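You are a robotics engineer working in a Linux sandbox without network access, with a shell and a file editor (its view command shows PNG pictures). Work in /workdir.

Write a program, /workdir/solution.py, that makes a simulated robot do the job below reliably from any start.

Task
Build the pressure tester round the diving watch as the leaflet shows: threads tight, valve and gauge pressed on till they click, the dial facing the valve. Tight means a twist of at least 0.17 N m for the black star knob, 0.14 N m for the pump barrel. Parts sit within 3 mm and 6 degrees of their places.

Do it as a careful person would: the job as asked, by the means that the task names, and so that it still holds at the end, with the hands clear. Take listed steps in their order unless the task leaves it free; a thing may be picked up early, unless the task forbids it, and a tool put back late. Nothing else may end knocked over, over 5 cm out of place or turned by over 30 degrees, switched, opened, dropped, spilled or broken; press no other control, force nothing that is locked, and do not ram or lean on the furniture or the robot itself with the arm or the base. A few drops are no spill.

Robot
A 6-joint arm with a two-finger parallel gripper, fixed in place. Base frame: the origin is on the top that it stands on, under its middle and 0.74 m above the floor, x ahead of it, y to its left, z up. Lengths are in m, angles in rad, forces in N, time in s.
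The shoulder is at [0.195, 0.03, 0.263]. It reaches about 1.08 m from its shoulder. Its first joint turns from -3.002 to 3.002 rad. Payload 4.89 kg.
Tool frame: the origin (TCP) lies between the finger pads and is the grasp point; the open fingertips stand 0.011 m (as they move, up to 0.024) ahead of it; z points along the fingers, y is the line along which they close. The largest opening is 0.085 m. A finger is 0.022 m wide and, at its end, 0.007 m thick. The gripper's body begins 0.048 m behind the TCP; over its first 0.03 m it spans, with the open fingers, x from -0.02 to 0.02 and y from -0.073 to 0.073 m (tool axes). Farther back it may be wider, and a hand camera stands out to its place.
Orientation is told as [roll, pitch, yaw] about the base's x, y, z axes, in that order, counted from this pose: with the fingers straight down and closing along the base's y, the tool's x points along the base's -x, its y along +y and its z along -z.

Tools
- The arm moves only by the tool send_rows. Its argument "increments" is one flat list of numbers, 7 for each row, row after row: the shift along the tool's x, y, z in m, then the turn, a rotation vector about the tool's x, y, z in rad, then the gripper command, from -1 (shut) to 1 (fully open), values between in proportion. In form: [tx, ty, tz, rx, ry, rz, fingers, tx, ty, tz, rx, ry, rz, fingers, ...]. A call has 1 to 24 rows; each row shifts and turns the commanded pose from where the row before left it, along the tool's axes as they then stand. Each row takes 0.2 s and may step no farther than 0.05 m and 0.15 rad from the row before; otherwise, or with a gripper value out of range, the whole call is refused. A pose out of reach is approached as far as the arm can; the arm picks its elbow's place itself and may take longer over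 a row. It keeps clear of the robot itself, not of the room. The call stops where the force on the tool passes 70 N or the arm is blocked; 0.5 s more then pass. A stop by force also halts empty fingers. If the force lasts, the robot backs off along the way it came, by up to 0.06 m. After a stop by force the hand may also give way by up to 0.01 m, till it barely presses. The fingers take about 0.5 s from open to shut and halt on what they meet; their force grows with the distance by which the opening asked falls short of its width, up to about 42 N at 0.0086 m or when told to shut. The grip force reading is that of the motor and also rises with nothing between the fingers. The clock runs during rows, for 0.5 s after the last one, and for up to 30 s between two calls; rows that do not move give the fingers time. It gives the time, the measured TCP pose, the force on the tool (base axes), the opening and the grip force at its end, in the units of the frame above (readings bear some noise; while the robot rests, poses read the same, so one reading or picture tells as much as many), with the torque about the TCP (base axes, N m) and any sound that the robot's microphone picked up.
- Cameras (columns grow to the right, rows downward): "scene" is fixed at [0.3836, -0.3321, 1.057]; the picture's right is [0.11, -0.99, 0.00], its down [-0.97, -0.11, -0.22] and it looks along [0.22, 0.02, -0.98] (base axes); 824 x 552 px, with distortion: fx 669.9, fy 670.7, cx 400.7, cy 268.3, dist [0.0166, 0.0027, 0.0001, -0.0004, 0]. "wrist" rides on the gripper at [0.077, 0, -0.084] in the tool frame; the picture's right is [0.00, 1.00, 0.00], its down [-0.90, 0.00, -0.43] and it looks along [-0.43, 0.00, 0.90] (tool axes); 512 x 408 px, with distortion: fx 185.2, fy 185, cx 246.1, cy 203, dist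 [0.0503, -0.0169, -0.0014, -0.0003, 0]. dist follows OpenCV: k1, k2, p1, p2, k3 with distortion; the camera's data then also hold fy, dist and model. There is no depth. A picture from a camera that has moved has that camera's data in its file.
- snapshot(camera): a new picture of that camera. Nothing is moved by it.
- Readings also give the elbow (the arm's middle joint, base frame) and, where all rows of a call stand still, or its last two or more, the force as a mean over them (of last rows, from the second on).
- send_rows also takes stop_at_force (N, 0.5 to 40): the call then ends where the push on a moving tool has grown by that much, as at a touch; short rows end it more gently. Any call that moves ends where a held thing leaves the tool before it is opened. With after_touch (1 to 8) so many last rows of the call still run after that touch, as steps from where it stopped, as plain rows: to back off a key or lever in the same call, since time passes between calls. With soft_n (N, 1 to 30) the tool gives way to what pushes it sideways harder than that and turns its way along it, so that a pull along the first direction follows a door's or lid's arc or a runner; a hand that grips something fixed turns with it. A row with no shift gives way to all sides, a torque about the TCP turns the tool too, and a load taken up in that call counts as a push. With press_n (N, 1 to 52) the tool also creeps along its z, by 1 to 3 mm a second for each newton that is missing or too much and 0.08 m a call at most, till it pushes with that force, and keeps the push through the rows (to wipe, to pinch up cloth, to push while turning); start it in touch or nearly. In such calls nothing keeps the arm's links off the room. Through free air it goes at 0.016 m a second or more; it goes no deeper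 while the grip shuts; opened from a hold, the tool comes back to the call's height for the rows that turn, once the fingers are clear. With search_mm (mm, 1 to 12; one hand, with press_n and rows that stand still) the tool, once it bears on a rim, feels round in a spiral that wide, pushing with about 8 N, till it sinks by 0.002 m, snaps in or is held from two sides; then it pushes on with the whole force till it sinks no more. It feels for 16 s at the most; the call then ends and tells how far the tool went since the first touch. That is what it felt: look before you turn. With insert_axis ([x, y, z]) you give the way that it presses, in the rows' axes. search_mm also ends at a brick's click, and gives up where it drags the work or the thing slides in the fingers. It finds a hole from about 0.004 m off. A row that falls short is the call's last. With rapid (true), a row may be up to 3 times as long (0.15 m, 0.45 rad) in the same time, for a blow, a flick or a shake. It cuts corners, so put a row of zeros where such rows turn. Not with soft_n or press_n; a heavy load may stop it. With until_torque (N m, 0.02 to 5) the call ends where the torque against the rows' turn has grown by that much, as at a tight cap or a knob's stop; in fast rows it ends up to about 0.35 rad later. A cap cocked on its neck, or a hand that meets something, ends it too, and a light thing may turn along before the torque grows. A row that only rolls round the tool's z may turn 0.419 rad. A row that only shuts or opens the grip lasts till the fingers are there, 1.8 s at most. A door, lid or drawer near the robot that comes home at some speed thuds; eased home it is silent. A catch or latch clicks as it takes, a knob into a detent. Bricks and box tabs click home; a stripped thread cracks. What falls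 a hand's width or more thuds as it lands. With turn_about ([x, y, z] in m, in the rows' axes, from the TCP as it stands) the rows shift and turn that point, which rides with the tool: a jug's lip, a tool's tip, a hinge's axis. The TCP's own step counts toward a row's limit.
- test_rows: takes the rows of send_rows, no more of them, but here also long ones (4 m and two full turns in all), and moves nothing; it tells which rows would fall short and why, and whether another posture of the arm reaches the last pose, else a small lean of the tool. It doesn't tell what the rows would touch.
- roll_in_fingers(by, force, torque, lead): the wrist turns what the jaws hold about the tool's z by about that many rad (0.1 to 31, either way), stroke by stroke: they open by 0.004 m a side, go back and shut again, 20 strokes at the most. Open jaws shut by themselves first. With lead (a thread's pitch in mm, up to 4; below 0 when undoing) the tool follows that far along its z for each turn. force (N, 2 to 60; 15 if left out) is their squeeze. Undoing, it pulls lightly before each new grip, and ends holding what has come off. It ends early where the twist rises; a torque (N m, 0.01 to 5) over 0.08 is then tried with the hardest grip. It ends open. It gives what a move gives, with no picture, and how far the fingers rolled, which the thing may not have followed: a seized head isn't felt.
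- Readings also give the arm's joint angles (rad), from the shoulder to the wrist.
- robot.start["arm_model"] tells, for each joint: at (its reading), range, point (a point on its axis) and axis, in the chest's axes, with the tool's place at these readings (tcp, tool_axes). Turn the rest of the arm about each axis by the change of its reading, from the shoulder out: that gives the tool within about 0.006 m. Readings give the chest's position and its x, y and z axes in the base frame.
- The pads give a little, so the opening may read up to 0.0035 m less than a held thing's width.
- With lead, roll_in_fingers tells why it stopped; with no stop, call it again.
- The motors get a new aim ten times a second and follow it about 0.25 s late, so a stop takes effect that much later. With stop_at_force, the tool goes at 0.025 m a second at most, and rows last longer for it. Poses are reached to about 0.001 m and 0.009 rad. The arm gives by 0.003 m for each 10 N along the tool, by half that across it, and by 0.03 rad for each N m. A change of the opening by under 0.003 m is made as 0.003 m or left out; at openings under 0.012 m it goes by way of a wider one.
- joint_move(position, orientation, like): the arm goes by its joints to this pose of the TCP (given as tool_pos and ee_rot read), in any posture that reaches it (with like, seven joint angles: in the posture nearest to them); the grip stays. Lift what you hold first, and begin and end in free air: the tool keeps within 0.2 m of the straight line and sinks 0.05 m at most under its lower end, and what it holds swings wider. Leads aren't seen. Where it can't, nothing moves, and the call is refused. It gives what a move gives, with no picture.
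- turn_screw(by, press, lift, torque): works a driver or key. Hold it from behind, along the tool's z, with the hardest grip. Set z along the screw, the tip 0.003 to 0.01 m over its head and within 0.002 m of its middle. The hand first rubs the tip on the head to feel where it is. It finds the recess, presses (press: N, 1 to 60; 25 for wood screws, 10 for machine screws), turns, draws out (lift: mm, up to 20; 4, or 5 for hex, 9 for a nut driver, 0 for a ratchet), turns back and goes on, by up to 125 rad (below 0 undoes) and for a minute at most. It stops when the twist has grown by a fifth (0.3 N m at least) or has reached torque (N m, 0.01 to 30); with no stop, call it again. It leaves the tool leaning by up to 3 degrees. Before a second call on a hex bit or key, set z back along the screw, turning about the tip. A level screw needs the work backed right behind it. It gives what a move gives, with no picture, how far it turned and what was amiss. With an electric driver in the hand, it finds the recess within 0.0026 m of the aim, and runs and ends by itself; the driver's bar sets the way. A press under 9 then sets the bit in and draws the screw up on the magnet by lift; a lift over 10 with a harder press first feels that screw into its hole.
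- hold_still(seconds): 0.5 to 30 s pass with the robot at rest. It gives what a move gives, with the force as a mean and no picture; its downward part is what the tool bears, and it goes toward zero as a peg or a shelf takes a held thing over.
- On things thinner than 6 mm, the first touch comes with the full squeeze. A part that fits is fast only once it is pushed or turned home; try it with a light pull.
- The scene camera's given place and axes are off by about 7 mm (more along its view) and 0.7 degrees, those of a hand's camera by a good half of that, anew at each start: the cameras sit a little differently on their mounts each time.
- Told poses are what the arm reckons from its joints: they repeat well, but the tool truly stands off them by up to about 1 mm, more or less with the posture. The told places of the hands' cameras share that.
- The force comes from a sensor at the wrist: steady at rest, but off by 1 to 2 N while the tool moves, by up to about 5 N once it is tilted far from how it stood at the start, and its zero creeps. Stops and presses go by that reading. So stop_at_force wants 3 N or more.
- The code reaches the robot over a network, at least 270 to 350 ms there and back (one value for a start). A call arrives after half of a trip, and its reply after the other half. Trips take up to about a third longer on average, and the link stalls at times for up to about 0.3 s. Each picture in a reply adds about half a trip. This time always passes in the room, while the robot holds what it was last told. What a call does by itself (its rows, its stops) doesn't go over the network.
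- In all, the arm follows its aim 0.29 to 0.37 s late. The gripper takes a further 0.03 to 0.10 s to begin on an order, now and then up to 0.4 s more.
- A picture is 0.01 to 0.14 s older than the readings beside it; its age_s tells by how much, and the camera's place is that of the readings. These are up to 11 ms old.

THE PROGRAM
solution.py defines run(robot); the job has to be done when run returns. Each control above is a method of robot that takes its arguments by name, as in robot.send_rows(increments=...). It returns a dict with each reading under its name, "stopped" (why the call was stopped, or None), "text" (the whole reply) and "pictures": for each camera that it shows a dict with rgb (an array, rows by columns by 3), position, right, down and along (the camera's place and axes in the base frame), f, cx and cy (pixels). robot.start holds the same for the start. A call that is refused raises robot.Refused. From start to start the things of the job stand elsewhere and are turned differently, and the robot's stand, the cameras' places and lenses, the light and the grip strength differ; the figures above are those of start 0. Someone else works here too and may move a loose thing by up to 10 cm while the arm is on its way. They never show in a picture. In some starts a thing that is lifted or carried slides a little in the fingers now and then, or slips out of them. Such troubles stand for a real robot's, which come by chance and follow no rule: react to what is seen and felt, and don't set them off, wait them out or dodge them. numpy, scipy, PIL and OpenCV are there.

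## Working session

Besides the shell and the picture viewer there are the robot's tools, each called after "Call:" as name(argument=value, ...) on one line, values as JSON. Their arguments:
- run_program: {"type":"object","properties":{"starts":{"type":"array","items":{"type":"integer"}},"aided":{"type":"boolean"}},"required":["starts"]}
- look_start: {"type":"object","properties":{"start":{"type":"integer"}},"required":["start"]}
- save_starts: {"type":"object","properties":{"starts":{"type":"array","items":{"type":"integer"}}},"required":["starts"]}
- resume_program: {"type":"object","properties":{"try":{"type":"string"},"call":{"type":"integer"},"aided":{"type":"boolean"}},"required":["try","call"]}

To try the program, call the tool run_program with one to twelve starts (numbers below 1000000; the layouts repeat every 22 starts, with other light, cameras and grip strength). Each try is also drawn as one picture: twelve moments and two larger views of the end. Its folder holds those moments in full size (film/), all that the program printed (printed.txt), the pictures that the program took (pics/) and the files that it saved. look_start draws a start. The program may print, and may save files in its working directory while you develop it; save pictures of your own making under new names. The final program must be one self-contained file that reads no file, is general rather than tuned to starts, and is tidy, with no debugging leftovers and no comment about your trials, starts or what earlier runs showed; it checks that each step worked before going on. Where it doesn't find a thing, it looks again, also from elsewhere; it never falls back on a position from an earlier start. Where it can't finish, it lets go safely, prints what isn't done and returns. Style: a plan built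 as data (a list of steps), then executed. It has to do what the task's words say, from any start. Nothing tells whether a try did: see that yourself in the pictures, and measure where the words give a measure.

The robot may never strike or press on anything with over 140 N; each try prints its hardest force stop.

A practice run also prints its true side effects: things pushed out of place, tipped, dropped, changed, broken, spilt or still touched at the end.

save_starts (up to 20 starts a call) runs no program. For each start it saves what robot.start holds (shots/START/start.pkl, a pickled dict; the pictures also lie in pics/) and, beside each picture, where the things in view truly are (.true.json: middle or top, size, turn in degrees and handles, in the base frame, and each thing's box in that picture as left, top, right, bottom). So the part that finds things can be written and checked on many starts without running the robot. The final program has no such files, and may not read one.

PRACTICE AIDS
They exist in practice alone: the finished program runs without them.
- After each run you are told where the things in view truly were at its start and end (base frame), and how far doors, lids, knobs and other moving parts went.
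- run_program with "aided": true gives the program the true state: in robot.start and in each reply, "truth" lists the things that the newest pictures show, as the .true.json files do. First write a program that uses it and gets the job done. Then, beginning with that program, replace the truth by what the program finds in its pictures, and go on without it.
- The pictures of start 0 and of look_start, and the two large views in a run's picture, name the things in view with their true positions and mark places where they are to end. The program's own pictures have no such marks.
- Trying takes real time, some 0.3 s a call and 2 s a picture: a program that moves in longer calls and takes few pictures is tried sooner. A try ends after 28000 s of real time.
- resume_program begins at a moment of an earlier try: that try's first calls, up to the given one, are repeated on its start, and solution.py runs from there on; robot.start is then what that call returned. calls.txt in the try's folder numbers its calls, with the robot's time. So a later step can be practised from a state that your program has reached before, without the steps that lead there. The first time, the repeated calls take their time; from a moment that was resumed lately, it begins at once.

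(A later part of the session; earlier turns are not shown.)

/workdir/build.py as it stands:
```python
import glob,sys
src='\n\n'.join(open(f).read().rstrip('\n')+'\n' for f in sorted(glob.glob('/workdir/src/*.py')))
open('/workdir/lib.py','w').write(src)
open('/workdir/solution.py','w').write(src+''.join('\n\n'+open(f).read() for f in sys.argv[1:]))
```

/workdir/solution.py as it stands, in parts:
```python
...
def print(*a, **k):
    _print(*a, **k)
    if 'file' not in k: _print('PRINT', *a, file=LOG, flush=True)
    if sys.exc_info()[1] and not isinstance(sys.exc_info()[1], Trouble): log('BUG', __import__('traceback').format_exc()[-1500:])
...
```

```bash
cd /workdir; sed -n 420,590p runs/049_start317/log.txt | grep -v "^>\| snap " | cut -c1-190
```

```text
===== 7 lower the lid over the rods call 289 t 640.7
290 send 24  t648 [942.7 190.3 153.4] F [ 0.3 -0.1  0.6] T [-0.01, 0.07, 0.03] o 84.8 0.0  
291 send 18  t652 [1033.   149.5  101.5] F [0.9 0.8 1.2] T [-0.16, 0.18, 0.02] o 84.8 0.1  
293 send 22  t659 [1026.6  167.6  132.5] F [1. 0. 0.] T [-0.03, 0.13, 0.01] o 84.8 0.1  
295 send 6  t662 [1031.5  148.8  132.2] F [0.1 1.  0.4] T [-0.17, 0.06, -0.02] o 84.8 0.0  
located lid 0.68 [1065.1  166.9   24.6] err [ 0.1 -0.1  0.6] tilt 8.3 true 8
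TAKE lean -30 hold 0 at [-1.9 -7.2 35.9] cost 0.41 open 40.0 40.0 tilts [30, 30] to [751.9 243.3 113. ] tilt 0
297 send 1  t667 [1031.5  148.9  132.2] F [0.1 1.2 0.7] T [-0.2, 0.07, -0.03] o 40.0 0.0  
298 send 8  t669 [1021.8  162.8   87.1] F [0.4 0.3 1.2] T [-0.1, 0.14, 0.0] o 40.0 0.2  
300 send 4  t672 [1036.2  163.9   59.9] F [0.2 0.3 0.7] T [-0.08, 0.08, 0.0] o 40.0 0.0  
301 send 2  t673 [1036.   164.6   60.3] F [ 0.6 -0.3 -0.1] T [0.01, 0.1, 0.04] o 40.0 0.0  
302 send 2  t675 [1036.1  164.4   60.3] F [0.2 0.6 0. ] T [-0.11, 0.06, -0.03] o 40.0 0.0  
303 send 3 {'stop_at_force': 5} t677 [1044.9  164.5   45.6] F [-0.2  0.4  0.6] T [-0.11, 0.04, -0.01] o 40.0 0.1  
304 send 3 {'stop_at_force': 3} t678 [1045.7  165.8   43.4] F [0.1 0.1 0.4] T [-0.05, 0.07, 0.02] o 40.0 0.0  
reached [ 0.3  0.7 -0.5] [ 0.1  0.4 -0. ]
305 send 1  t680 [1045.8  165.9   43.9] F [0.8 0.4 3.6] T [-0.02, 0.22, -0.01] o 23.6 47.4  
306 send 4 {'stop_at_force': 8} t682 [1045.6  166.1   54.9] F [ 0.6  0.9 -1.4] T [-0.15, 0.1, -0.06] o 23.6 47.5  
307 send 4  t684 [1046.   164.7   94.3] F [ 1.1  0.6 -1.8] T [-0.12, 0.12, -0.04] o 23.6 47.1  
in hand [ 0.2 -0.   0.9] [-0.5 -0.7 -0.1] [0.39, 0.45] err [-0.4 -0.2 -0.1] tilt 8.3 true 8
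309 send 24  t690 [803.7 220.4 195.4] F [0.9 1.  0.1] T [-0.19, 0.18, 0.04] o 23.6 47.2  
310 send 5  t692 [748.8 236.6 198.8] F [0.9 0.5 0.1] T [-0.15, 0.16, 0.09] o 23.6 47.3  
in hand [0.2 0.  0.9] [-0.6 -0.7 -0.1] [0.35, 0.35] err [ 0.3 -1.4  0.5] tilt 0.2 true 0
host seen 0.4 [0.  0.  0.3] [ 0.1  0.  -0. ] [752.7 244.1] 0.5
312 send 1  t694 [749.6 237.  198.5] F [0.8 0.8 0.9] T [-0.24, 0.16, 0.07] o 23.6 47.2  
313 send 4 {'stop_at_force': 10} t697 [751.4 236.2 173.6] F [ 0.   0.8 -0.2] T [-0.19, 0.06, 0.04] o 23.6 46.8  
in hand [0.2 0.  1. ] [-0.6 -0.7 -0.1] [0.36, 0.36] err [-0.5 -0.6  0.1] tilt 0.2 true 0
host seen 0.39 [0.  0.  0.2] [ 0.2  0.1 -0. ] [752.3 244.3] 0.5
315 send 1  t699 [749.6 237.1 174.1] F [ 1.   0.  -0.2] T [-0.08, 0.17, 0.12] o 23.6 47.3  
316 send 1 {'stop_at_force': 10} t700 [749.3 236.4 171.6] F [0.8 0.3 0.6] T [-0.17, 0.17, 0.11] o 23.6 46.9  
317 send 2  t701 [750.7 236.3 172.4] F [0.9 0.9 1. ] T [-0.25, 0.18, 0.1] o 23.6 47.3  
318 send 2  t703 [749.7 237.6 171.6] F [0.6 0.7 0.5] T [-0.19, 0.14, 0.05] o 23.6 47.1  
319 send 2  t704 [749.9 236.5 171. ] F [0.2 1.1 0.3] T [-0.25, 0.07, 0.03] o 23.6 46.9  
320 send 24 {'stop_at_force': 5} t706 [749.5 236.2 167.8] F [1.  0.2 1.5] T [-0.29, 0.18, 0.11] o 23.6 47.4 stopped in row 7: the force on the tool chang 
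321 send 11 {'stop_at_force': 5} t709 [749.9 236.1 157.8] F [0.3 0.3 0.2] T [-0.14, 0.08, 0.08] o 23.6 46.6 stopped in row 8: the force on the tool chang 
322 send 12 {'stop_at_force': 5} t711 [749.8 236.5 154.4] F [1.3 1.7 1.1] T [-0.21, 0.11, 0.11] o 23.6 47.4 stopped in row 8: the force on the tool chang 
323 send 9 {'stop_at_force': 5} t713 [749.8 236.6 154.4] F [0.7 1.5 1.9] T [-0.25, 0.08, 0.12] o 23.6 46.6 stopped in row 4: the force on the tool chang 
lowered 5 4.6
inserted 4.6 [0.5 0.4 1.6]
324 send 11 {'stop_at_force': 12} t716 [749.8 236.6 154.3] F [1.  1.7 2. ] T [-0.23, 0.08, 0.08] o 23.6 47.4 stopped in row 9: the force on the tool chang 
lowered 12 4.5
PRINT lower the lid over the rods: the chamber lid does not go home
325 send 1  t717 [749.8 236.6 154.3] F [0.8 1.1 1.9] T [-0.21, 0.11, 0.12] o 23.6 47.3  
326 send 4 {'stop_at_force': 8} t720 [749.6 236.7 203.5] F [0.6 0.8 0.1] T [-0.21, 0.12, 0.05] o 23.6 47.2  
in hand [ 0.2 -0.   0.9] [-0.5 -0.7 -0.1] [0.3, 0.34] err [0.5 0.7 3.9] tilt 0.5 true 1
host seen 0.4 [ 0.   0.  -0.2] [ 0.3 -0.1  0. ] [753.  244.2] 0.4
328 send 1  t722 [750.9 235.9 204.2] F [0.4 1.1 0.3] T [-0.23, 0.11, 0.04] o 23.6 47.2  
329 send 4 {'stop_at_force': 10} t724 [749.8 236.1 173.6] F [0.2 1.3 0.9] T [-0.25, 0.07, 0.05] o 23.6 47.3  
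in hand [ 0.2 -0.   0.9] [-0.5 -0.7 -0.1] [0.31, 0.33] err [ 0.7 -0.   4.7] tilt 0.0 true 0
host seen 0.37 [0.  0.  0.1] [ 0.3  0.  -0. ] [752.8 244.2] 0.4
331 send 1  t726 [749.9 237.  173.1] F [0.3 0.3 1.1] T [-0.22, 0.11, 0.07] o 23.6 47.2  
332 send 1 {'stop_at_force': 10} t728 [750.1 236.3 172.1] F [0.  1.2 2.4] T [-0.13, 0.02, 0.11] o 23.6 47.3  
333 send 2  t729 [750.1 236.5 172.4] F [-0.5  1.3  2.5] T [-0.11, 0.08, 0.08] o 23.6 47.3  
334 send 2  t730 [749.8 236.8 170.5] F [0.2 0.  0.3] T [-0.09, 0.16, 0.14] o 23.6 47.2  
335 send 2  t732 [750.3 236.6 171.9] F [-2.2 -0.6  0.2] T [-0.29, 0.18, 0.15] o 23.6 47.4  
336 send 24 {'stop_at_force': 5} t737 [749.9 236.5 154.5] F [0.3 1.2 2.6] T [-0.31, 0.08, 0.19] o 23.6 47.7 stopped in row 22: the force on the tool chan 
inserted 4.7 [2.5 1.8 2.4]
337 send 10 {'stop_at_force': 12} t739 [749.9 236.6 154.3] F [0.5 0.5 2.7] T [-0.16, 0.15, 0.25] o 23.6 47.7 stopped in row 7: the force on the tool chang 
lowered 12 4.5
PRINT lower the lid over the rods: the chamber lid does not go home
338 send 1  t740 [750.1 236.6 154.4] F [-2.4  2.5  3.4] T [-0.22, 0.19, 0.26] o 23.6 47.0  
339 send 4 {'stop_at_force': 8} t744 [750.9 236.2 205.2] F [0.2 0.  0.1] T [-0.1, 0.05, 0.04] o 23.6 47.8  
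340 send 24  t750 [555.5 369.   86.4] F [0.3 0.3 1.1] T [-0.19, 0.05, 0.06] o 23.6 47.2  
341 send 2  t751 [555.5 369.1  74.5] F [-0.1  0.6  1.4] T [-0.25, 0.0, 0.06] o 23.6 47.1  
in hand [-3.1  0.8  1.8] [ 2.5  9.1 -0.3] [0.32, 0.38] err [ 1.  -0.4  2.9] tilt 9.9 true 1
343 send 4  t753 [556.9 366.4  49.6] F [-1.8  1.9  7.4] T [-0.31, -0.23, 0.09] o 23.6 47.5  
344 send 2  t755 [556.9 366.8  48.6] F [-0.2  1.8  8.2] T [-0.24, -0.36, 0.13] o 23.6 47.3  
345 send 2  t756 [556.1 365.7  48.7] F [1.5 1.5 6.7] T [-0.25, -0.28, 0.17] o 23.6 47.2  
346 send 2  t757 [556.2 365.9  48.8] F [0.6 1.9 6.7] T [-0.24, -0.27, 0.16] o 23.6 47.0  
347 send 11 {'stop_at_force': 3} t759 [556.2 366.   48.6] F [0.2 0.8 1.4] T [-0.3, 0.01, 0.07] o 23.6 48.0 stopped in row 4: the force on the tool chang 
348 send 1  t760 [555.6 365.8  48.4] F [1.9 0.9 5.1] T [-0.29, -0.19, 0.15] o 23.6 47.5  
349 send 3  t762 [555.9 361.   53.7] F [0.2 1.  2.6] T [-0.3, 0.01, 0.08] o 39.6 0.0  
350 send 3  t764 [557.6 335.3  82.8] F [-0.4  1.1  2.3] T [-0.28, -0.05, 0.02] o 39.6 0.1  
351 send 1  t765 [557.9 335.5  82. ] F [-0.3  1.4  2.3] T [-0.32, -0.06, 0.03] o 39.6 0.1  
352 send 1  t767 [557.9 335.5  81.9] F [-0.5  1.6  2.1] T [-0.32, -0.07, 0.0] o 84.8 0.0  
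353 send 11  t770 [746.7 253.2 186.6] F [-0.8  0.6  0. ] T [-0.08, -0.11, -0.01] o 84.8 0.0  
355 send 18  t776 [732.8 244.9 185.6] F [ 0.3  0.6 -0.5] T [-0.11, 0.03, -0.03] o 84.8 0.0  
357 send 14  t780 [752.6 263.8 185.8] F [-0.5 -0.1 -0.4] T [-0.03, -0.08, -0.01] o 84.8 0.1  
inspected 0.74 [0.5 0.6] 1.5 err [ 0.2 -0.5  0.8] tilt 1.5 true 1 yaw 120 z 0.107
359 send 9  t784 [555.  380.7 114.8] F [0.  0.3 0.8] T [-0.03, -0.01, -0.01] o 84.8 0.1  
361 send 18  t790 [541.1 368.6 112.5] F [0.  0.9 1.5] T [-0.16, 0.06, 0.0] o 84.8 0.1  
363 send 14  t794 [570.1 376.9 112.4] F [0.  0.5 0.6] T [-0.04, -0.04, 0.04] o 84.8 0.0  
located lid 0.72 [552.4 386.   25.4] err [ 0.4 -1.   0.4] tilt 0.3 true 0
TAKE lean 0 hold 0 at [ 0.   0.  34.6] cost 0.00 open 40.0 40.0 tilts [0, 0] to [752.1 243.  113. ] tilt 0
365 send 1  t800 [570.2 376.9 112.3] F [0.3 0.8 0.7] T [-0.08, 0.0, 0.06] o 40.0 0.0  
366 send 13  t803 [554.3 375.8  93.2] F [0.9 0.5 0.8] T [-0.05, 0.12, 0.0] o 40.0 0.0  
368 send 4  t806 [553.8 375.7  62.6] F [-0.1  0.7  0.7] T [-0.1, -0.02, 0.0] o 40.0 0.0  
369 send 2  t807 [554.  375.6  62.6] F [-0.1  0.4  0.8] T [-0.06, -0.03, -0.03] o 40.0 0.1  
370 send 2  t808 [555.  375.9  62.6] F [0.1 0.5 0.1] T [-0.05, 0.04, -0.02] o 40.0 0.1  
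371 send 2  t810 [554.1 375.9  63.5] F [0.6 0.2 0.3] T [-0.01, 0.08, 0.0] o 40.0 0.1  
372 send 3 {'stop_at_force': 5} t812 [553.6 375.5  45.4] F [0.1 0.8 0.6] T [-0.12, 0.02, 0.01] o 40.0 0.1  
373 send 3 {'stop_at_force': 3} t813 [554.6 375.9  43.1] F [-0.6  1.5  0.8] T [-0.23, -0.1, 0.0] o 40.0 0.1  
reached [-0.1 -0.3 -0.2] [-0.  -0.2  0. ]
374 send 1  t815 [554.6 375.9  43.2] F [0.  0.4 0.8] T [0.02, -0.05, -0.05] o 23.6 47.6  
375 send 4 {'stop_at_force': 8} t817 [555.1 375.8  55.3] F [-0.3  0.2 -0.9] T [-0.03, -0.04, -0.02] o 23.6 47.9  
376 send 4  t818 [554.3 375.6  93.8] F [-0.2 -0.2 -1.3] T [0.04, -0.05, -0.02] o 23.6 47.6  
in hand [ 0.  -0.   0.1] [-0.   0.  -0.1] [0.53, 0.57] err [0.2 0.  1.2] tilt 0.1 true 0
378 send 23  t825 [752.6 244.9 196.4] F [ 0.4  1.  -0.7] T [-0.15, 0.06, 0.0] o 23.6 47.6  
in hand [ 0.1 -0.   1.7] [-0.3 -0.7 -0.1] [0.56, 0.61] err [ 1.1 -0.4 -0.6] tilt 1.1 true 0
host seen 0.5 [0. 0. 1.] [-0.3  0.1  0. ] [751.8 242.3] -0.0
380 send 1  t827 [751.  243.1 196.5] F [ 0.   1.  -0.7] T [-0.12, 0.01, 0.01] o 23.6 46.8  
381 send 3 {'stop_at_force': 10} t828 [750.9 244.  173.7] F [ 0.7  0.3 -0.3] T [-0.03, 0.11, -0.01] o 23.6 47.2  
in hand [ 0.1 -0.   1.7] [-0.3 -0.7 -0.1] [0.64, 0.64] err [ 0.9 -0.3 -1. ] tilt 0.2 true 1
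host seen 0.52 [0. 0. 1.] [-0.2  0.2  0. ] [752.  242.5] -0.0
383 send 1  t830 [751.9 243.7 174.4] F [ 0.5  1.  -1.1] T [-0.12, 0.08, 0.0] o 23.6 47.4  
384 send 1 {'stop_at_force': 10} t832 [750.9 243.4 171.7] F [ 0.1  0.3 -0.7] T [-0.05, 0.01, 0.01] o 23.6 47.1  
385 send 2  t833 [751.9 243.7 172.2] F [ 0.7  0.  -0.7] T [0.0, 0.1, 0.0] o 23.6 47.1  
386 send 24 {'stop_at_force': 5} t839 [752.  243.3 149.1] F [0.7 0.4 2.2] T [0.04, 0.16, 0.0] o 23.6 47.4  
387 send 2 {'stop_at_force': 5} t840 [751.8 243.3 148.7] F [-0.5  2.2  5.1] T [0.07, 0.14, -0.01] o 23.6 46.7  
inserted -1.3 [-1.2  2.2  5.8]
388 send 3 {'stop_at_force': 12} t842 [751.9 243.4 148.6] F [-1.7  0.5  9.2] T [-0.05, 0.19, -0.02] o 23.6 47.6  
lowered 12 -1.4
389 send 1  t843 [751.8 243.5 148.6] F [-0.5  0.9  3.2] T [-0.02, 0.07, -0.01] o 23.6 47.1  
390 send 4  t846 [751.8 243.5 156.2] F [-0.3  0.7  0.3] T [-0.09, -0.04, -0.01] o 39.6 0.1  
391 send 3  t848 [751.5 243.6 185.9] F [0.5 0.8 0.3] T [-0.11, 0.06, -0.04] o 39.6 0.0  
392 send 1  t849 [751.5 243.6 186. ] F [0.2 0.6 0.6] T [-0.08, 0.02, -0.04] o 39.6 0.2  
393 send 1  t851 [751.5 243.6 185.9] F [0.4 0.8 0.2] T [-0.11, 0.05, -0.04] o 85.3 0.1  
394 send 3  t852 [756.  261.8 209.8] F [ 0.3  0.6 -0.1] T [-0.1, 0.03, -0.01] o 85.3 0.0  
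396 send 18  t857 [741.2 270.5 207.9] F [-0.5 -0.2 -0.3] T [-0.02, -0.07, -0.01] o 85.3 0.0  
398 send 14  t862 [767.4 263.4 208. ] F [-0.8  0.2  0.1] T [0.01, -0.08, 0.02] o 85.3 0.0  
inspected 0.67 [ 0.8 -0.4] 0.4 err [ 0.6 -0.4 -0.4] tilt 0.3 true 0 yaw 0 z 0.13
```

```bash
cd /workdir; grep -A9 "check that knob" runs/049_start35/log.txt | grep "inspected\|=====" | cut -c1-200; for s in 35 310 314 315 317 319 9 31 53 45; do echo $s; grep TURNS runs/049_start$s/log.txt | tail -6 | sed 's/err.*//' | awk '{n=NF; s=""; for(i=(n>9?n-7:2);i<=n;i++) s=s" "$i; printf "%s |", s} END {print ""}'; done
```

```text
===== 17 check that knob 1 is down call 790 t 1579.8
===== 18 check that knob 2 is down call 798 t 1593.5
inspected 0.75 [0.8 0.4] 0.7 err [0.7 0.4 0.5] tilt 0.7 true 0 yaw 72 z 0.129
===== 19 check that knob 3 is down call 804 t 1605.7
inspected 0.75 [ 0.4 -0. ] 0.3 err [0.8 0.9 0.1] tilt 0.3 true 0 yaw -154 z 0.129
===== 20 check that the lid is level call 810 t 1618.4
35
 18 21 17 22 17 22 23 24 | 24 22 10 27 | 15 14 16 20 18 21 29 24 | 17 19 20 24 25 | [3.2] 4 [5.8] 1 [3.6] 2 | [0.9] 3 [0.6!] -16 15 18 20 21 |
310
 14 21 21 22 22 22 27 30 | 27 44 | 10 14 14 19 21 23 26 33 | 20 38 | [3.1] 3 [5.8] 2 [3.7] 5 | 9 5 0 3 19 18 21 23 |
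314
 19 17 19 20 20 21 24 26 | 51 | 16 15 18 21 18 21 28 31 | 18 23 23 29 31 | [2.2] 1 [5.8] 2 [4.5] 4 | [0.2!] -13 14 14 17 18 20 22 |
315
 17 20 20 21 21 21 29 30 | 48 | 12 13 19 18 22 27 17 30 | 15 16 20 23 20 30 | [3.2] 4 [5.8] 3 [3.5] 4 | 3 [0.2!] -14 15 17 17 20 21 |
317
 17 17 21 21 21 21 27 27 | 24 14 8 31 | 20 14 16 22 11 20 27 23 | 15 15 23 29 | [3.2] 1 [5.8] 1 [3.6] 2 | 12 13 15 17 18 19 21 24 |
319
 19 20 21 21 18 19 25 28 | 15 27 50 | 11 10 13 16 16 18 25 25 | 18 24 24 | [2.8] 3 [5.8] 3 [4.0] 2 | 4 [0.2!] -12 15 19 18 21 21 |
9
 11 21 22 23 14 17 24 27 | 23 40 | 9 16 12 17 16 23 27 29 | 21 29 31 | [3.2] 4 [5.8] 0 [3.5] 3 | -9 14 15 18 19 19 23 24 |
31
 16 20 15 15 17 22 23 26 | 34 29 | 11 13 11 15 22 21 27 32 | 19 19 20 23 24 | [3.2] 1 [5.8] 2 [3.5] 3 | 11 11 14 15 17 18 21 22 |
53
 14 18 16 20 21 17 25 25 | 24 19 23 40 | 11 13 12 15 17 21 25 28 | 20 23 30 34 | [3.2] 7 [5.8] -3 [3.5] 1 | 11 13 13 16 19 19 21 21 |
45
 19 22 25 21 20 15 18 25 | 10 23 45 | 10 11 13 21 19 14 23 25 | 15 22 28 25 | [2.8] -2 [5.8] 3 [4.0] -3 | 3 [0.4!] -12 15 17 19 21 23 |
```

```bash
cd /workdir; python3 build.py; cp -r src src_v10; cp solution.py final_v10.py; awk 'length>130' solution.py | wc -l; grep -n "print(\|open(\|truth\|pickle\|import " solution.py; python3 -m pyflakes solution.py 2>&1 | head; grep -n "#" solution.py | grep -v "# -----" | cut -c1-170; python3 - <<'E'
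import ast,re,collections
s=open('/workdir/solution.py').read(); t=ast.parse(s)
names=[n.name for n in ast.walk(t) if isinstance(n,(ast.FunctionDef,ast.ClassDef))]
names+=[x.id for n in t.body if isinstance(n,ast.Assign) for tg in n.targets for x in ast.walk(tg) if isinstance(x,ast.Name)]
print('unused',[n for n in names if len(re.findall(r'\b'+n+r'\b',s))<2])
E
```

```text
0
7:import heapq
8:import itertools
9:from collections import Counter
10:from dataclasses import dataclass, field, replace
11:from functools import cached_property, lru_cache
13:import cv2
14:import numpy as np
15:from scipy import ndimage
16:from scipy.linalg import block_diag
17:from scipy.spatial.transform import Rotation
2248:            print(f"{self.left[0].text}: {trouble}")
2271:                print(f"{step.text}: to be done again")
2559:        print("Not done:", "; ".join(step.text for step in job.left))
2563:        print("The hand could not be lifted clear:", trouble)
python3.13: No module named pyflakes
700:# A part's z is the axis along which it goes on, and its origin is the middle of its lower end.
793:# Once in place, the ring is mirrored in the boss, and of the cylinder only the rim stands out against the base.
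800:# Shades of each colour: log(red / green), log(blue / green) and log brightness, then the spread of each.
1272:# A part is built in by its first hold; the others serve to turn it over or to bring it out into the open.
1447:# The bench's frame stands at the middle of the leaflet's foot; its y points to the wall.
unused ['__len__', '__add__', '__getitem__']
```

```bash
cd /workdir; cat src/20_robot.py src/25_arm.py
```

```text
# ---------------------------------------------------------------- the robot's shape

WIDEST = 0.085
SHOULDER = np.array([0.06, 0, 0.263])
UPPER_ARM, FOREARM, SIDESTEP, WRIST, HAND = 0.425, 0.392, 0.134, 0.1, 0.242
JOINT_LOW = np.array([-2.967, -1.658, 0.035, -1.152, 0.25, -3.054])
JOINT_HIGH = np.array([2.967, 1.955, 2.862, 4.765, 2.89, 3.054])
LEAST_BEND = 0.15
DOWN = frame(np.diag([-1.0, 1, -1]))
ROBOT_PLATE = block(BLACK, (-130, 150), (-210, 130), (58, 102))
ROBOT_BODY = ROBOT_PLATE + tube(BLACK, 30, 0, 1500, x=-89, y=-171)
ROBOT_COLUMN = tube(BLACK, 84, 60, 310, x=60)
CAMERA_MOUNT = shift((0.07685, 0, -0.0844)) @ turn(Y, -25.5 * DEG) @ turn(Z, 90 * DEG)
CAMERA_HOUSING = (bar(BLACK, (88.5, 0, -114), (77, 0, -90), Y, 38, 28)
                  + bar(BLACK, (36, 0, -126), (74, 0, -108), Y, 20, 14))


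def fingertip(opening):
    """How far the fingertips stand ahead of the TCP."""
    return min(np.sqrt(0.05715 ** 2 - (opening / 2 - 0.0049) ** 2) - 0.0320, 0.0246)


@lru_cache(None)
def gripper_shape(opening_mm):
    half, tip = opening_mm / 2, fingertip(opening_mm * MM) / MM
    knee = (0, np.interp(opening_mm, (0, 60, 85), (57, 66, 67.5)), np.interp(opening_mm, (0, 60, 85), (-64, -82, -89)))
    ankle = (0, half + 26, tip - 50)
    finger = union([block(BLACK, (-11, 11), (half, half + 7), (tip - 37.5, tip)),
                    block(BLACK, (-8, 8), (half + 7, half + 14), (tip - 42, tip - 6)),
                    block(BLACK, (-13.5, 13.5), (half + 1, half + 34), (tip - 56, tip - 41)),
                    bar(BLACK, (0, 12.7, -80), (0, half + 7.5, tip - 43), X, 38, 14),
                    bar(BLACK, ankle, knee, X, 27, 17),
                    bar(BLACK, (0, 30, -84), np.add(knee, (0, 7, 0)), X, 25, 20)])
    return union([copies(finger, (0, np.pi)), block(BLACK, (-15, 15), (-44, 44), (-106, -68)),
                  block(BLACK, (-15, 15), (-28, 28), (-68, -49)), tube(BLACK, 38.5, -200, -106),
                  block(BLACK, (-56, -31), (-17, 17), (-123, -86))])


def gripper(opening):
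    return gripper_shape(int(round(np.clip(opening, 0, WIDEST) / MM)))


@lru_cache(None)
def hand_shape_points(opening_mm, fine):
    solid = gripper_shape(opening_mm) + CAMERA_HOUSING
    points = np.concatenate([solid[[0, 1, 6, 7]].skin(3 * MM), solid.skin(6 * MM)]) if fine else solid.skin(24 * MM)
    return points[np.unique(np.round(points / (2 * MM)), axis=0, return_index=True)[1]]


def hand_points(opening, fine=False):
    return hand_shape_points(int(round(np.clip(opening, 0, WIDEST) / MM)), fine)


def links(joints):
    """The tool's poses, and the arm's corners from the shoulder to the wrist, for rows of joint angles."""
    pan, lift, bend, pitch, yaw, roll = np.atleast_2d(joints).T[..., None]
    out = np.cos(pan) * X + np.sin(pan) * Y
    side = np.cross(Z, out)
    elbow = SHOULDER + UPPER_ARM * (np.sin(lift) * out + np.cos(lift) * Z)
    first = elbow + FOREARM * (np.sin(lift + bend) * out + np.cos(lift + bend) * Z)
    droop = lift + bend - pitch
    ahead = np.cos(droop) * out - np.sin(droop) * Z
    second = first + SIDESTEP * side
    third = second + WRIST * ahead
    z = np.cos(yaw) * side - np.sin(yaw) * np.cross(ahead, side)
    x = -ahead * np.cos(roll) - np.cross(z, ahead) * np.sin(roll)
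    corners = (SHOULDER + 0.135 * side, elbow + 0.135 * side, elbow + 0.019 * side, first + 0.019 * side, first, second, third)
    return frame(np.stack([x, np.cross(z, x), z], -1), third + HAND * z), corners


def joints_for(poses):
    """Joint angles for tool poses, in the posture that the arm starts in; NaN where there are none."""
    poses = poses.reshape(-1, 4, 4)
    x, z = poses[:, :3, 0], poses[:, :3, 2]
    wrist = poses[:, :3, 3] - HAND * z - SHOULDER
    with np.errstate(invalid="ignore"):
        pan = np.arctan2(wrist[:, 1], wrist[:, 0]) - np.arcsin(SIDESTEP / np.hypot(wrist[:, 0], wrist[:, 1]))
        out = np.cos(pan)[:, None] * X + np.sin(pan)[:, None] * Y
        yaw = np.arccos((z * np.cross(Z, out)).sum(1))
        droop = np.arctan2(-(z * out).sum(1), -z[:, 2])
        ahead = np.cos(droop)[:, None] * out - np.sin(droop)[:, None] * Z
        far, high = (wrist * out).sum(1) - WRIST * np.cos(droop), wrist[:, 2] + WRIST * np.sin(droop)
        bend = np.arccos((far ** 2 + high ** 2 - UPPER_ARM ** 2 - FOREARM ** 2) / (2 * UPPER_ARM * FOREARM))
        lift = np.arctan2(far, high) - np.arctan2(FOREARM * np.sin(bend), UPPER_ARM + FOREARM * np.cos(bend))
        pitch = wrap(lift + bend - droop - 1.8) + 1.8
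        roll = np.arctan2(-(np.cross(z, ahead) * x).sum(1), -(ahead * x).sum(1))
    return np.stack([pan, lift, bend, pitch, yaw, roll], 1)


ARM_LINKS = ((0, 1, 8, 0.080), (2, 3, 12, 0.070), (4, 5, 4, 0.066), (5, 6, 3, 0.057))
HAND_BALLS = np.array([(0, s * 68, z, 24) for s in (1, -1) for z in (-89, -65, -42)]
                      + [(0, s * 47, z, 15) for s in (1, -1) for z in (-20, 5)]
                      + [(83, 0, -102, 24), (-43, 0, -104, 26)] + [(0, 0, z, 45) for z in (-85, -130, -180, -230)]) * MM


def arm_balls(corners):
    """Balls that cover the arm's links: their middles and their radii."""
    middles = [corners[a] + (corners[b] - corners[a]) * share for a, b, count, _ in ARM_LINKS
               for share in np.linspace(0, 1, count)]
    return np.stack(middles, 1), np.concatenate([[radius] * count for _, _, count, radius in ARM_LINKS])


def arm_shape(joints):
    """A rough solid round the arm and the hand."""
    poses, corners = links(joints)
    middles, radii = arm_balls(corners)
    balls = zip(np.vstack([middles[0], apply(poses[0], HAND_BALLS[:, :3])]), np.append(radii, HAND_BALLS[:, 3]) / MM)
    return union(tube(BLACK, radius, -0.8 * radius, 0.8 * radius).at(shift(middle)) for middle, radius in balls)


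def off_line(points, start, end):
    line, offset = (end - start)[:, None], points - start[:, None]
    return norm(offset - np.clip((offset * line).sum(-1) / (line * line).sum(-1), 0, 1)[..., None] * line)


def arm_room(joints, world, cap=0.03):
    """The least gap that the arm keeps from the robot itself, the world and full stretch; -1 beyond its joints' ranges."""
    room = np.full(len(joints), -1.0)
    slack = np.minimum(joints - JOINT_LOW, JOINT_HIGH - joints)
    valid = np.all(slack > 0.03, 1)
    if valid.any():
        poses, corners = links(joints[valid])
        arm, arm_radii = arm_balls(corners)
        balls = np.concatenate([arm, apply(poses, HAND_BALLS[:, :3])], 1)
        radii = np.concatenate([arm_radii, HAND_BALLS[:, 3]])
        outer, hand = slice(20, None), slice(len(arm_radii), None)
        gaps = [0.2 * (joints[valid, 2:3] - LEAST_BEND),
                ROBOT_BODY.distance(balls, 0.12) - radii,
                ROBOT_COLUMN.distance(balls[:, 10:], 0.12) - radii[10:],
                off_line(balls[:, outer], corners[0], corners[1]) - 0.074 - radii[outer],
                off_line(balls[:, hand], corners[2], corners[3]) - 0.052 - radii[hand],
                world.distance(arm[:, 7:], 0.12) - arm_radii[7:] - 0.005]
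        room[valid] = np.minimum(np.concatenate(gaps, 1).min(1), cap)
    return room


def room_for(points, poses, world, cap):
    """The least gap between points that ride on the tool and the world, for each of the tool's poses."""
    poses = poses.reshape(-1, 4, 4)
    batch = max(1, 150000 // len(points))
    gaps = [world.distance(apply(poses[i:i + batch], points), cap).min(1) for i in range(0, len(poses), batch)]
    return np.concatenate(gaps) if gaps else np.zeros(0)
# ---------------------------------------------------------------- moving the arm

GIVE = np.array([0.00015, 0.00015, 0.0003])
FAST, CARRY, SLOW = 0.045, 0.016, 0.008
ABOVE_ALL, ROOMY = 0.105, 0.025
NEUTRAL_JOINTS = np.array([[pan, lift, bend, lift + bend, np.pi / 2, 0] for pan in np.arange(-1.7, 1.7, 0.45)
                           for lift, bend in ((0.15, 1.7), (0.45, 1.35))])


class Arm:
    """Sends motions and keeps the latest readings."""

    def __init__(self, robot):
        self.robot = robot
        self.asked = WIDEST
        self.rest_force = np.zeros(3)
        self.offset = np.zeros(3)
        self.clicks = 0
        self.carry()
        self.note(robot.start)

    def carry(self, solid=Solid(), in_hand=np.eye(4)):
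        """Notes what rides in the fingers."""
        self.held = solid.at(in_hand)
        self.carried = apply(in_hand, solid.skin(8 * MM)) if len(solid) else np.zeros((0, 3))

    def points(self, fine=False):
        return np.concatenate([hand_points(self.opening, fine), self.carried])

    def note(self, reply):
        self.reply = reply
        self.pose = frame(Rotation.from_euler("xyz", reply["ee_rot"]).as_matrix(), reply["tool_pos"] + self.offset) @ DOWN
        self.joints = np.delete(reply["joint angles"], 2)
        self.opening = reply["opening"]
        self.grip_force = reply["gripper_force"]
        self.force = np.array(reply.get("mean force", reply["wrist_force"]))
        self.twist = -self.pose[:3, 2] @ reply["torque"]
        self.clicks += any(sound in str(reply.get("heard")) for sound in ("click", "snap"))
        return reply

    def agree_with(self, tool):
        """Draws the readings toward the tool's place as the hand's camera tells it."""
        change = 0.3 * np.clip(tool[:3, 3] - self.pose[:3, 3], -MM, MM)
        self.offset, self.pose = self.offset + change, shift(change) @ self.pose

    @property
    def load(self):
        """The force on the tool, less what it read when last in free air."""
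        return self.force - self.rest_force

    @property
    def aim(self):
        """The commanded pose, which lies beyond the measured one by what the arm gives under load."""
        if norm(self.load) < 3:
            return self.pose
        return self.pose @ shift(-GIVE * (self.pose[:3, :3].T @ self.load))

    def tare(self):
        self.rest_force = self.force

    def rows(self, steps):
        fingers = np.full((len(steps), 1), np.clip(2 * self.asked / WIDEST - 1, -1, 1))
        return np.hstack([steps, fingers]).ravel().tolist()

    def send(self, steps, **options):
        """Runs rows, and says whether a force or twist stopped them."""
        for first in range(0, len(steps), 24):
            try:
                reply = self.note(self.robot.send_rows(increments=self.rows(steps[first:first + 24]), **options))
            except self.robot.Refused as refusal:
                raise Trouble(f"a move was refused: {refusal}")
            if len(self.held) and ("left the tool" in str(reply["stopped"]) or self.grip_force < 1 or self.opening < 0.002):
                raise Lost("the part slipped out of the fingers")
            if "blocked" in str(reply["stopped"]):
                raise Trouble("the arm was blocked")
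            if reply["stopped"]:
                return True
            if any(key.startswith("out of reach") for key in reply):
                raise Trouble("a pose was out of reach")
        return False

    def wait(self, rows=1, **options):
        return self.send(np.zeros((rows, 6)), **options)

    def grip(self, opening, steps=np.zeros((0, 6)), **options):
        """Opens or shuts the fingers, and then runs rows."""
        self.asked = float(np.clip(opening, 0, WIDEST))
        return self.send(np.vstack([np.zeros(6), steps]), **options)

    def withdraw(self, way, points, world, enough, least=0.02, **options):
        """Goes along a way till points that ride on the tool have enough room, but no farther than the arm has room.

        An arm that is stretched out also draws in. Says whether a force stopped it.
        """
        if self.joints[2] < LEAST_BEND:
            way = unit(way + unit((SHOULDER - self.pose[:3, 3]) * (1, 1, 0)))
        poses = shift(np.outer(np.arange(0, 0.17, 0.01), way)) @ self.pose
        room = arm_room(joints_for(poses), world)
        poses = poses[np.logical_and.accumulate(room >= min(0.005, room[0] - 0.002))]
        poses = poses[min(round(least / 0.01), len(poses) - 1):]
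        return self.line(poses[np.argmax(room_for(points, poses, world, enough))], 0.015, **options)

    def open_wide(self, world):
        """Opens the empty fingers fully, first rising as far as that needs."""
        if self.asked < WIDEST and not len(self.held):
            self.withdraw(Z, hand_points(WIDEST), world, 0.015, 0)
            self.grip(WIDEST)

    def steps_to(self, goal, pace):
        start = self.aim
        size = max(norm(goal[:3, 3] - start[:3, 3]) / pace, norm(to_step(inverse(start) @ goal)[3:]) / min(0.14, 8 * pace))
        poses = along(start, goal, int(size) + 2)
        return to_step(inverse(poses[:-1]) @ poses[1:])

    def line(self, goal, pace=SLOW, **options):
        return self.send(self.steps_to(goal, pace), **options)

    def push(self, force):
        """Pushes straight down with about that force, allowing for the way in which the arm gives."""
        return self.line(self.pose @ shift(GIVE * (self.pose[:3, :3].T @ (-Z * force))), 0.002)

    def settle(self, goal, within=0.4 * MM):
        """Takes out what is left between the measured pose and the goal."""
        for _ in range(3):
            error = to_step(inverse(self.pose) @ goal)
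            if norm(error[:3]) < within and norm(error[3:]) < 10 * within:
                return
            self.send(np.vstack([self.steps_to(goal, SLOW), np.zeros(6)]))

    def accepts(self, poses):
        """Whether the robot itself finds this way within reach."""
        poses = np.concatenate([self.pose[None], poses])
        poses = poses[np.unique(np.linspace(0, len(poses) - 1, 25).round().astype(int))]
        try:
            reply = self.robot.test_rows(increments=self.rows(to_step(inverse(poses[:-1]) @ poses[1:])))
        except self.robot.Refused:
            return False
        return "would fall short" not in reply

    def follow(self, poses, pace):
        """Runs through closely spaced poses, easing in and out."""
        poses = np.concatenate([self.aim[None], poses])
        steps = to_step(inverse(poses[:-1]) @ poses[1:])
        rows_needed = np.maximum(norm(steps[:, :3]) / pace, norm(steps[:, 3:]) / (0.05 + 1.9 * pace))
        length = np.append(0, np.cumsum(rows_needed + 1e-6))
        strides = np.ones(int(length[-1]) + 3)
        strides[[0, -2, -1]] = 0.5, 0.6, 0.2
        marks = np.interp(np.cumsum(strides) / strides.sum() * length[-1], length, np.arange(len(poses)))
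        index = np.minimum(marks.astype(int), len(steps) - 1)
        stops = np.concatenate([poses[:1], poses[index] @ from_step(steps[index] * (marks - index)[:, None])])
        if self.send(to_step(inverse(stops[:-1]) @ stops[1:])):
            raise Trouble("the arm met something on its way")


def joint_way(start, end):
    return np.linspace(start, end, int(np.abs((end - start) * (1.6, 1.6, 1.2, 0.8, 0.8, 0.35)).max() / 0.04) + 2)


def find_way(start, goal, points, world, barred, narrows):
    """A clear way for the arm and for points that ride on the tool, or None.

    Between its ends it keeps above all parts. For the length of the narrows it may stay as tight as its ends are.
    """
    ends = np.stack([start, goal])
    poses = links(ends)[0]
    lifts = [shift(Z * height) @ poses for height in (0.04, 0.09, 0.15, 0.22)]
    backs = [poses @ shift(-Z * depth) for depth in (0.05, 0.12)]
    neutral = np.concatenate([NEUTRAL_JOINTS + np.eye(6)[5] * roll for roll in ends[:, 5]])
    nodes = np.concatenate([joints_for(np.concatenate(lifts + backs)), neutral])
    nodes = np.concatenate([ends, nodes[arm_room(nodes, world) > 0.008]])
    spare = 0.008
    end_room, end_arm_room = room_for(points, poses, world, ROOMY), arm_room(ends, world, spare)
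    end_height = apply(poses, points)[..., 2].min(1)

    def is_clear(a, b):
        way = joint_way(nodes[a], nodes[b])
        tool = links(way)[0]
        off_end = np.maximum(norm(tool[:, None, :3, 3] - poses[:, :3, 3]) - narrows, 0)
        aside = norm(tool[:, None, :2, 3] - poses[:, :2, 3])
        if np.any(apply(tool, points)[..., 2].min(1) < np.minimum(ABOVE_ALL, (end_height + aside).min(1) - 0.04)):
            return False
        if np.any(arm_room(way, world) < np.minimum(spare, (end_arm_room - 0.004 + 0.05 * off_end).min(1))):
            return False
        need = np.minimum(ROOMY, (end_room - 0.002 + 0.1 * off_end).min(1))
        return np.all(room_for(points, tool, world, 2 * ROOMY) >= need)

    cost = norm((nodes[:, None] - nodes) * (1.5, 1.5, 1, 0.5, 0.5, 0.3)) + 0.15
    queue, done = [(0, 0, (0,))], set()
    while queue:
        _, spent, route = heapq.heappop(queue)
        node = route[-1]
        if node in done or route[-2:] in barred or (len(route) > 1 and not is_clear(*route[-2:])):
            continue
        if node == 1:
            return route, np.concatenate([joint_way(nodes[a], nodes[b])[1:] for a, b in zip(route, route[1:])])
        done.add(node)
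        for other in set(range(len(nodes))) - done:
            total = spent + cost[node, other]
            heapq.heappush(queue, (total + (other != 1) * cost[other, 1], total, route + (other,)))
    return None


def within_reach(pose, world):
    """The pose, if the arm has room to bring the tool there."""
    if arm_room(joints_for(pose), world)[0] < 0:
        raise NoWay("no room for the arm")
    return pose


def travel(arm, goal, world):
    """Takes the tool through free air to a pose."""
    ends, barred = joints_for(np.stack([arm.pose, within_reach(goal, world)])), set()
    for _ in range(0 if np.isnan(ends).any() else 4):
        way = find_way(*ends, arm.points(), world, barred, 0) or find_way(*ends, arm.points(), world, barred, 0.12)
        if way is None:
            break
        route, joints = way
        poses = links(joints)[0]
        if arm_room(joints, Solid()).min() > 0.02 or arm.accepts(poses):
            arm.follow(poses, CARRY if len(arm.held) else FAST)
            arm.tare()
            return
        barred.add(route[-2:] if len(barred) % 2 == 0 else route[:2])
    raise NoWay("no clear way for the arm")
```

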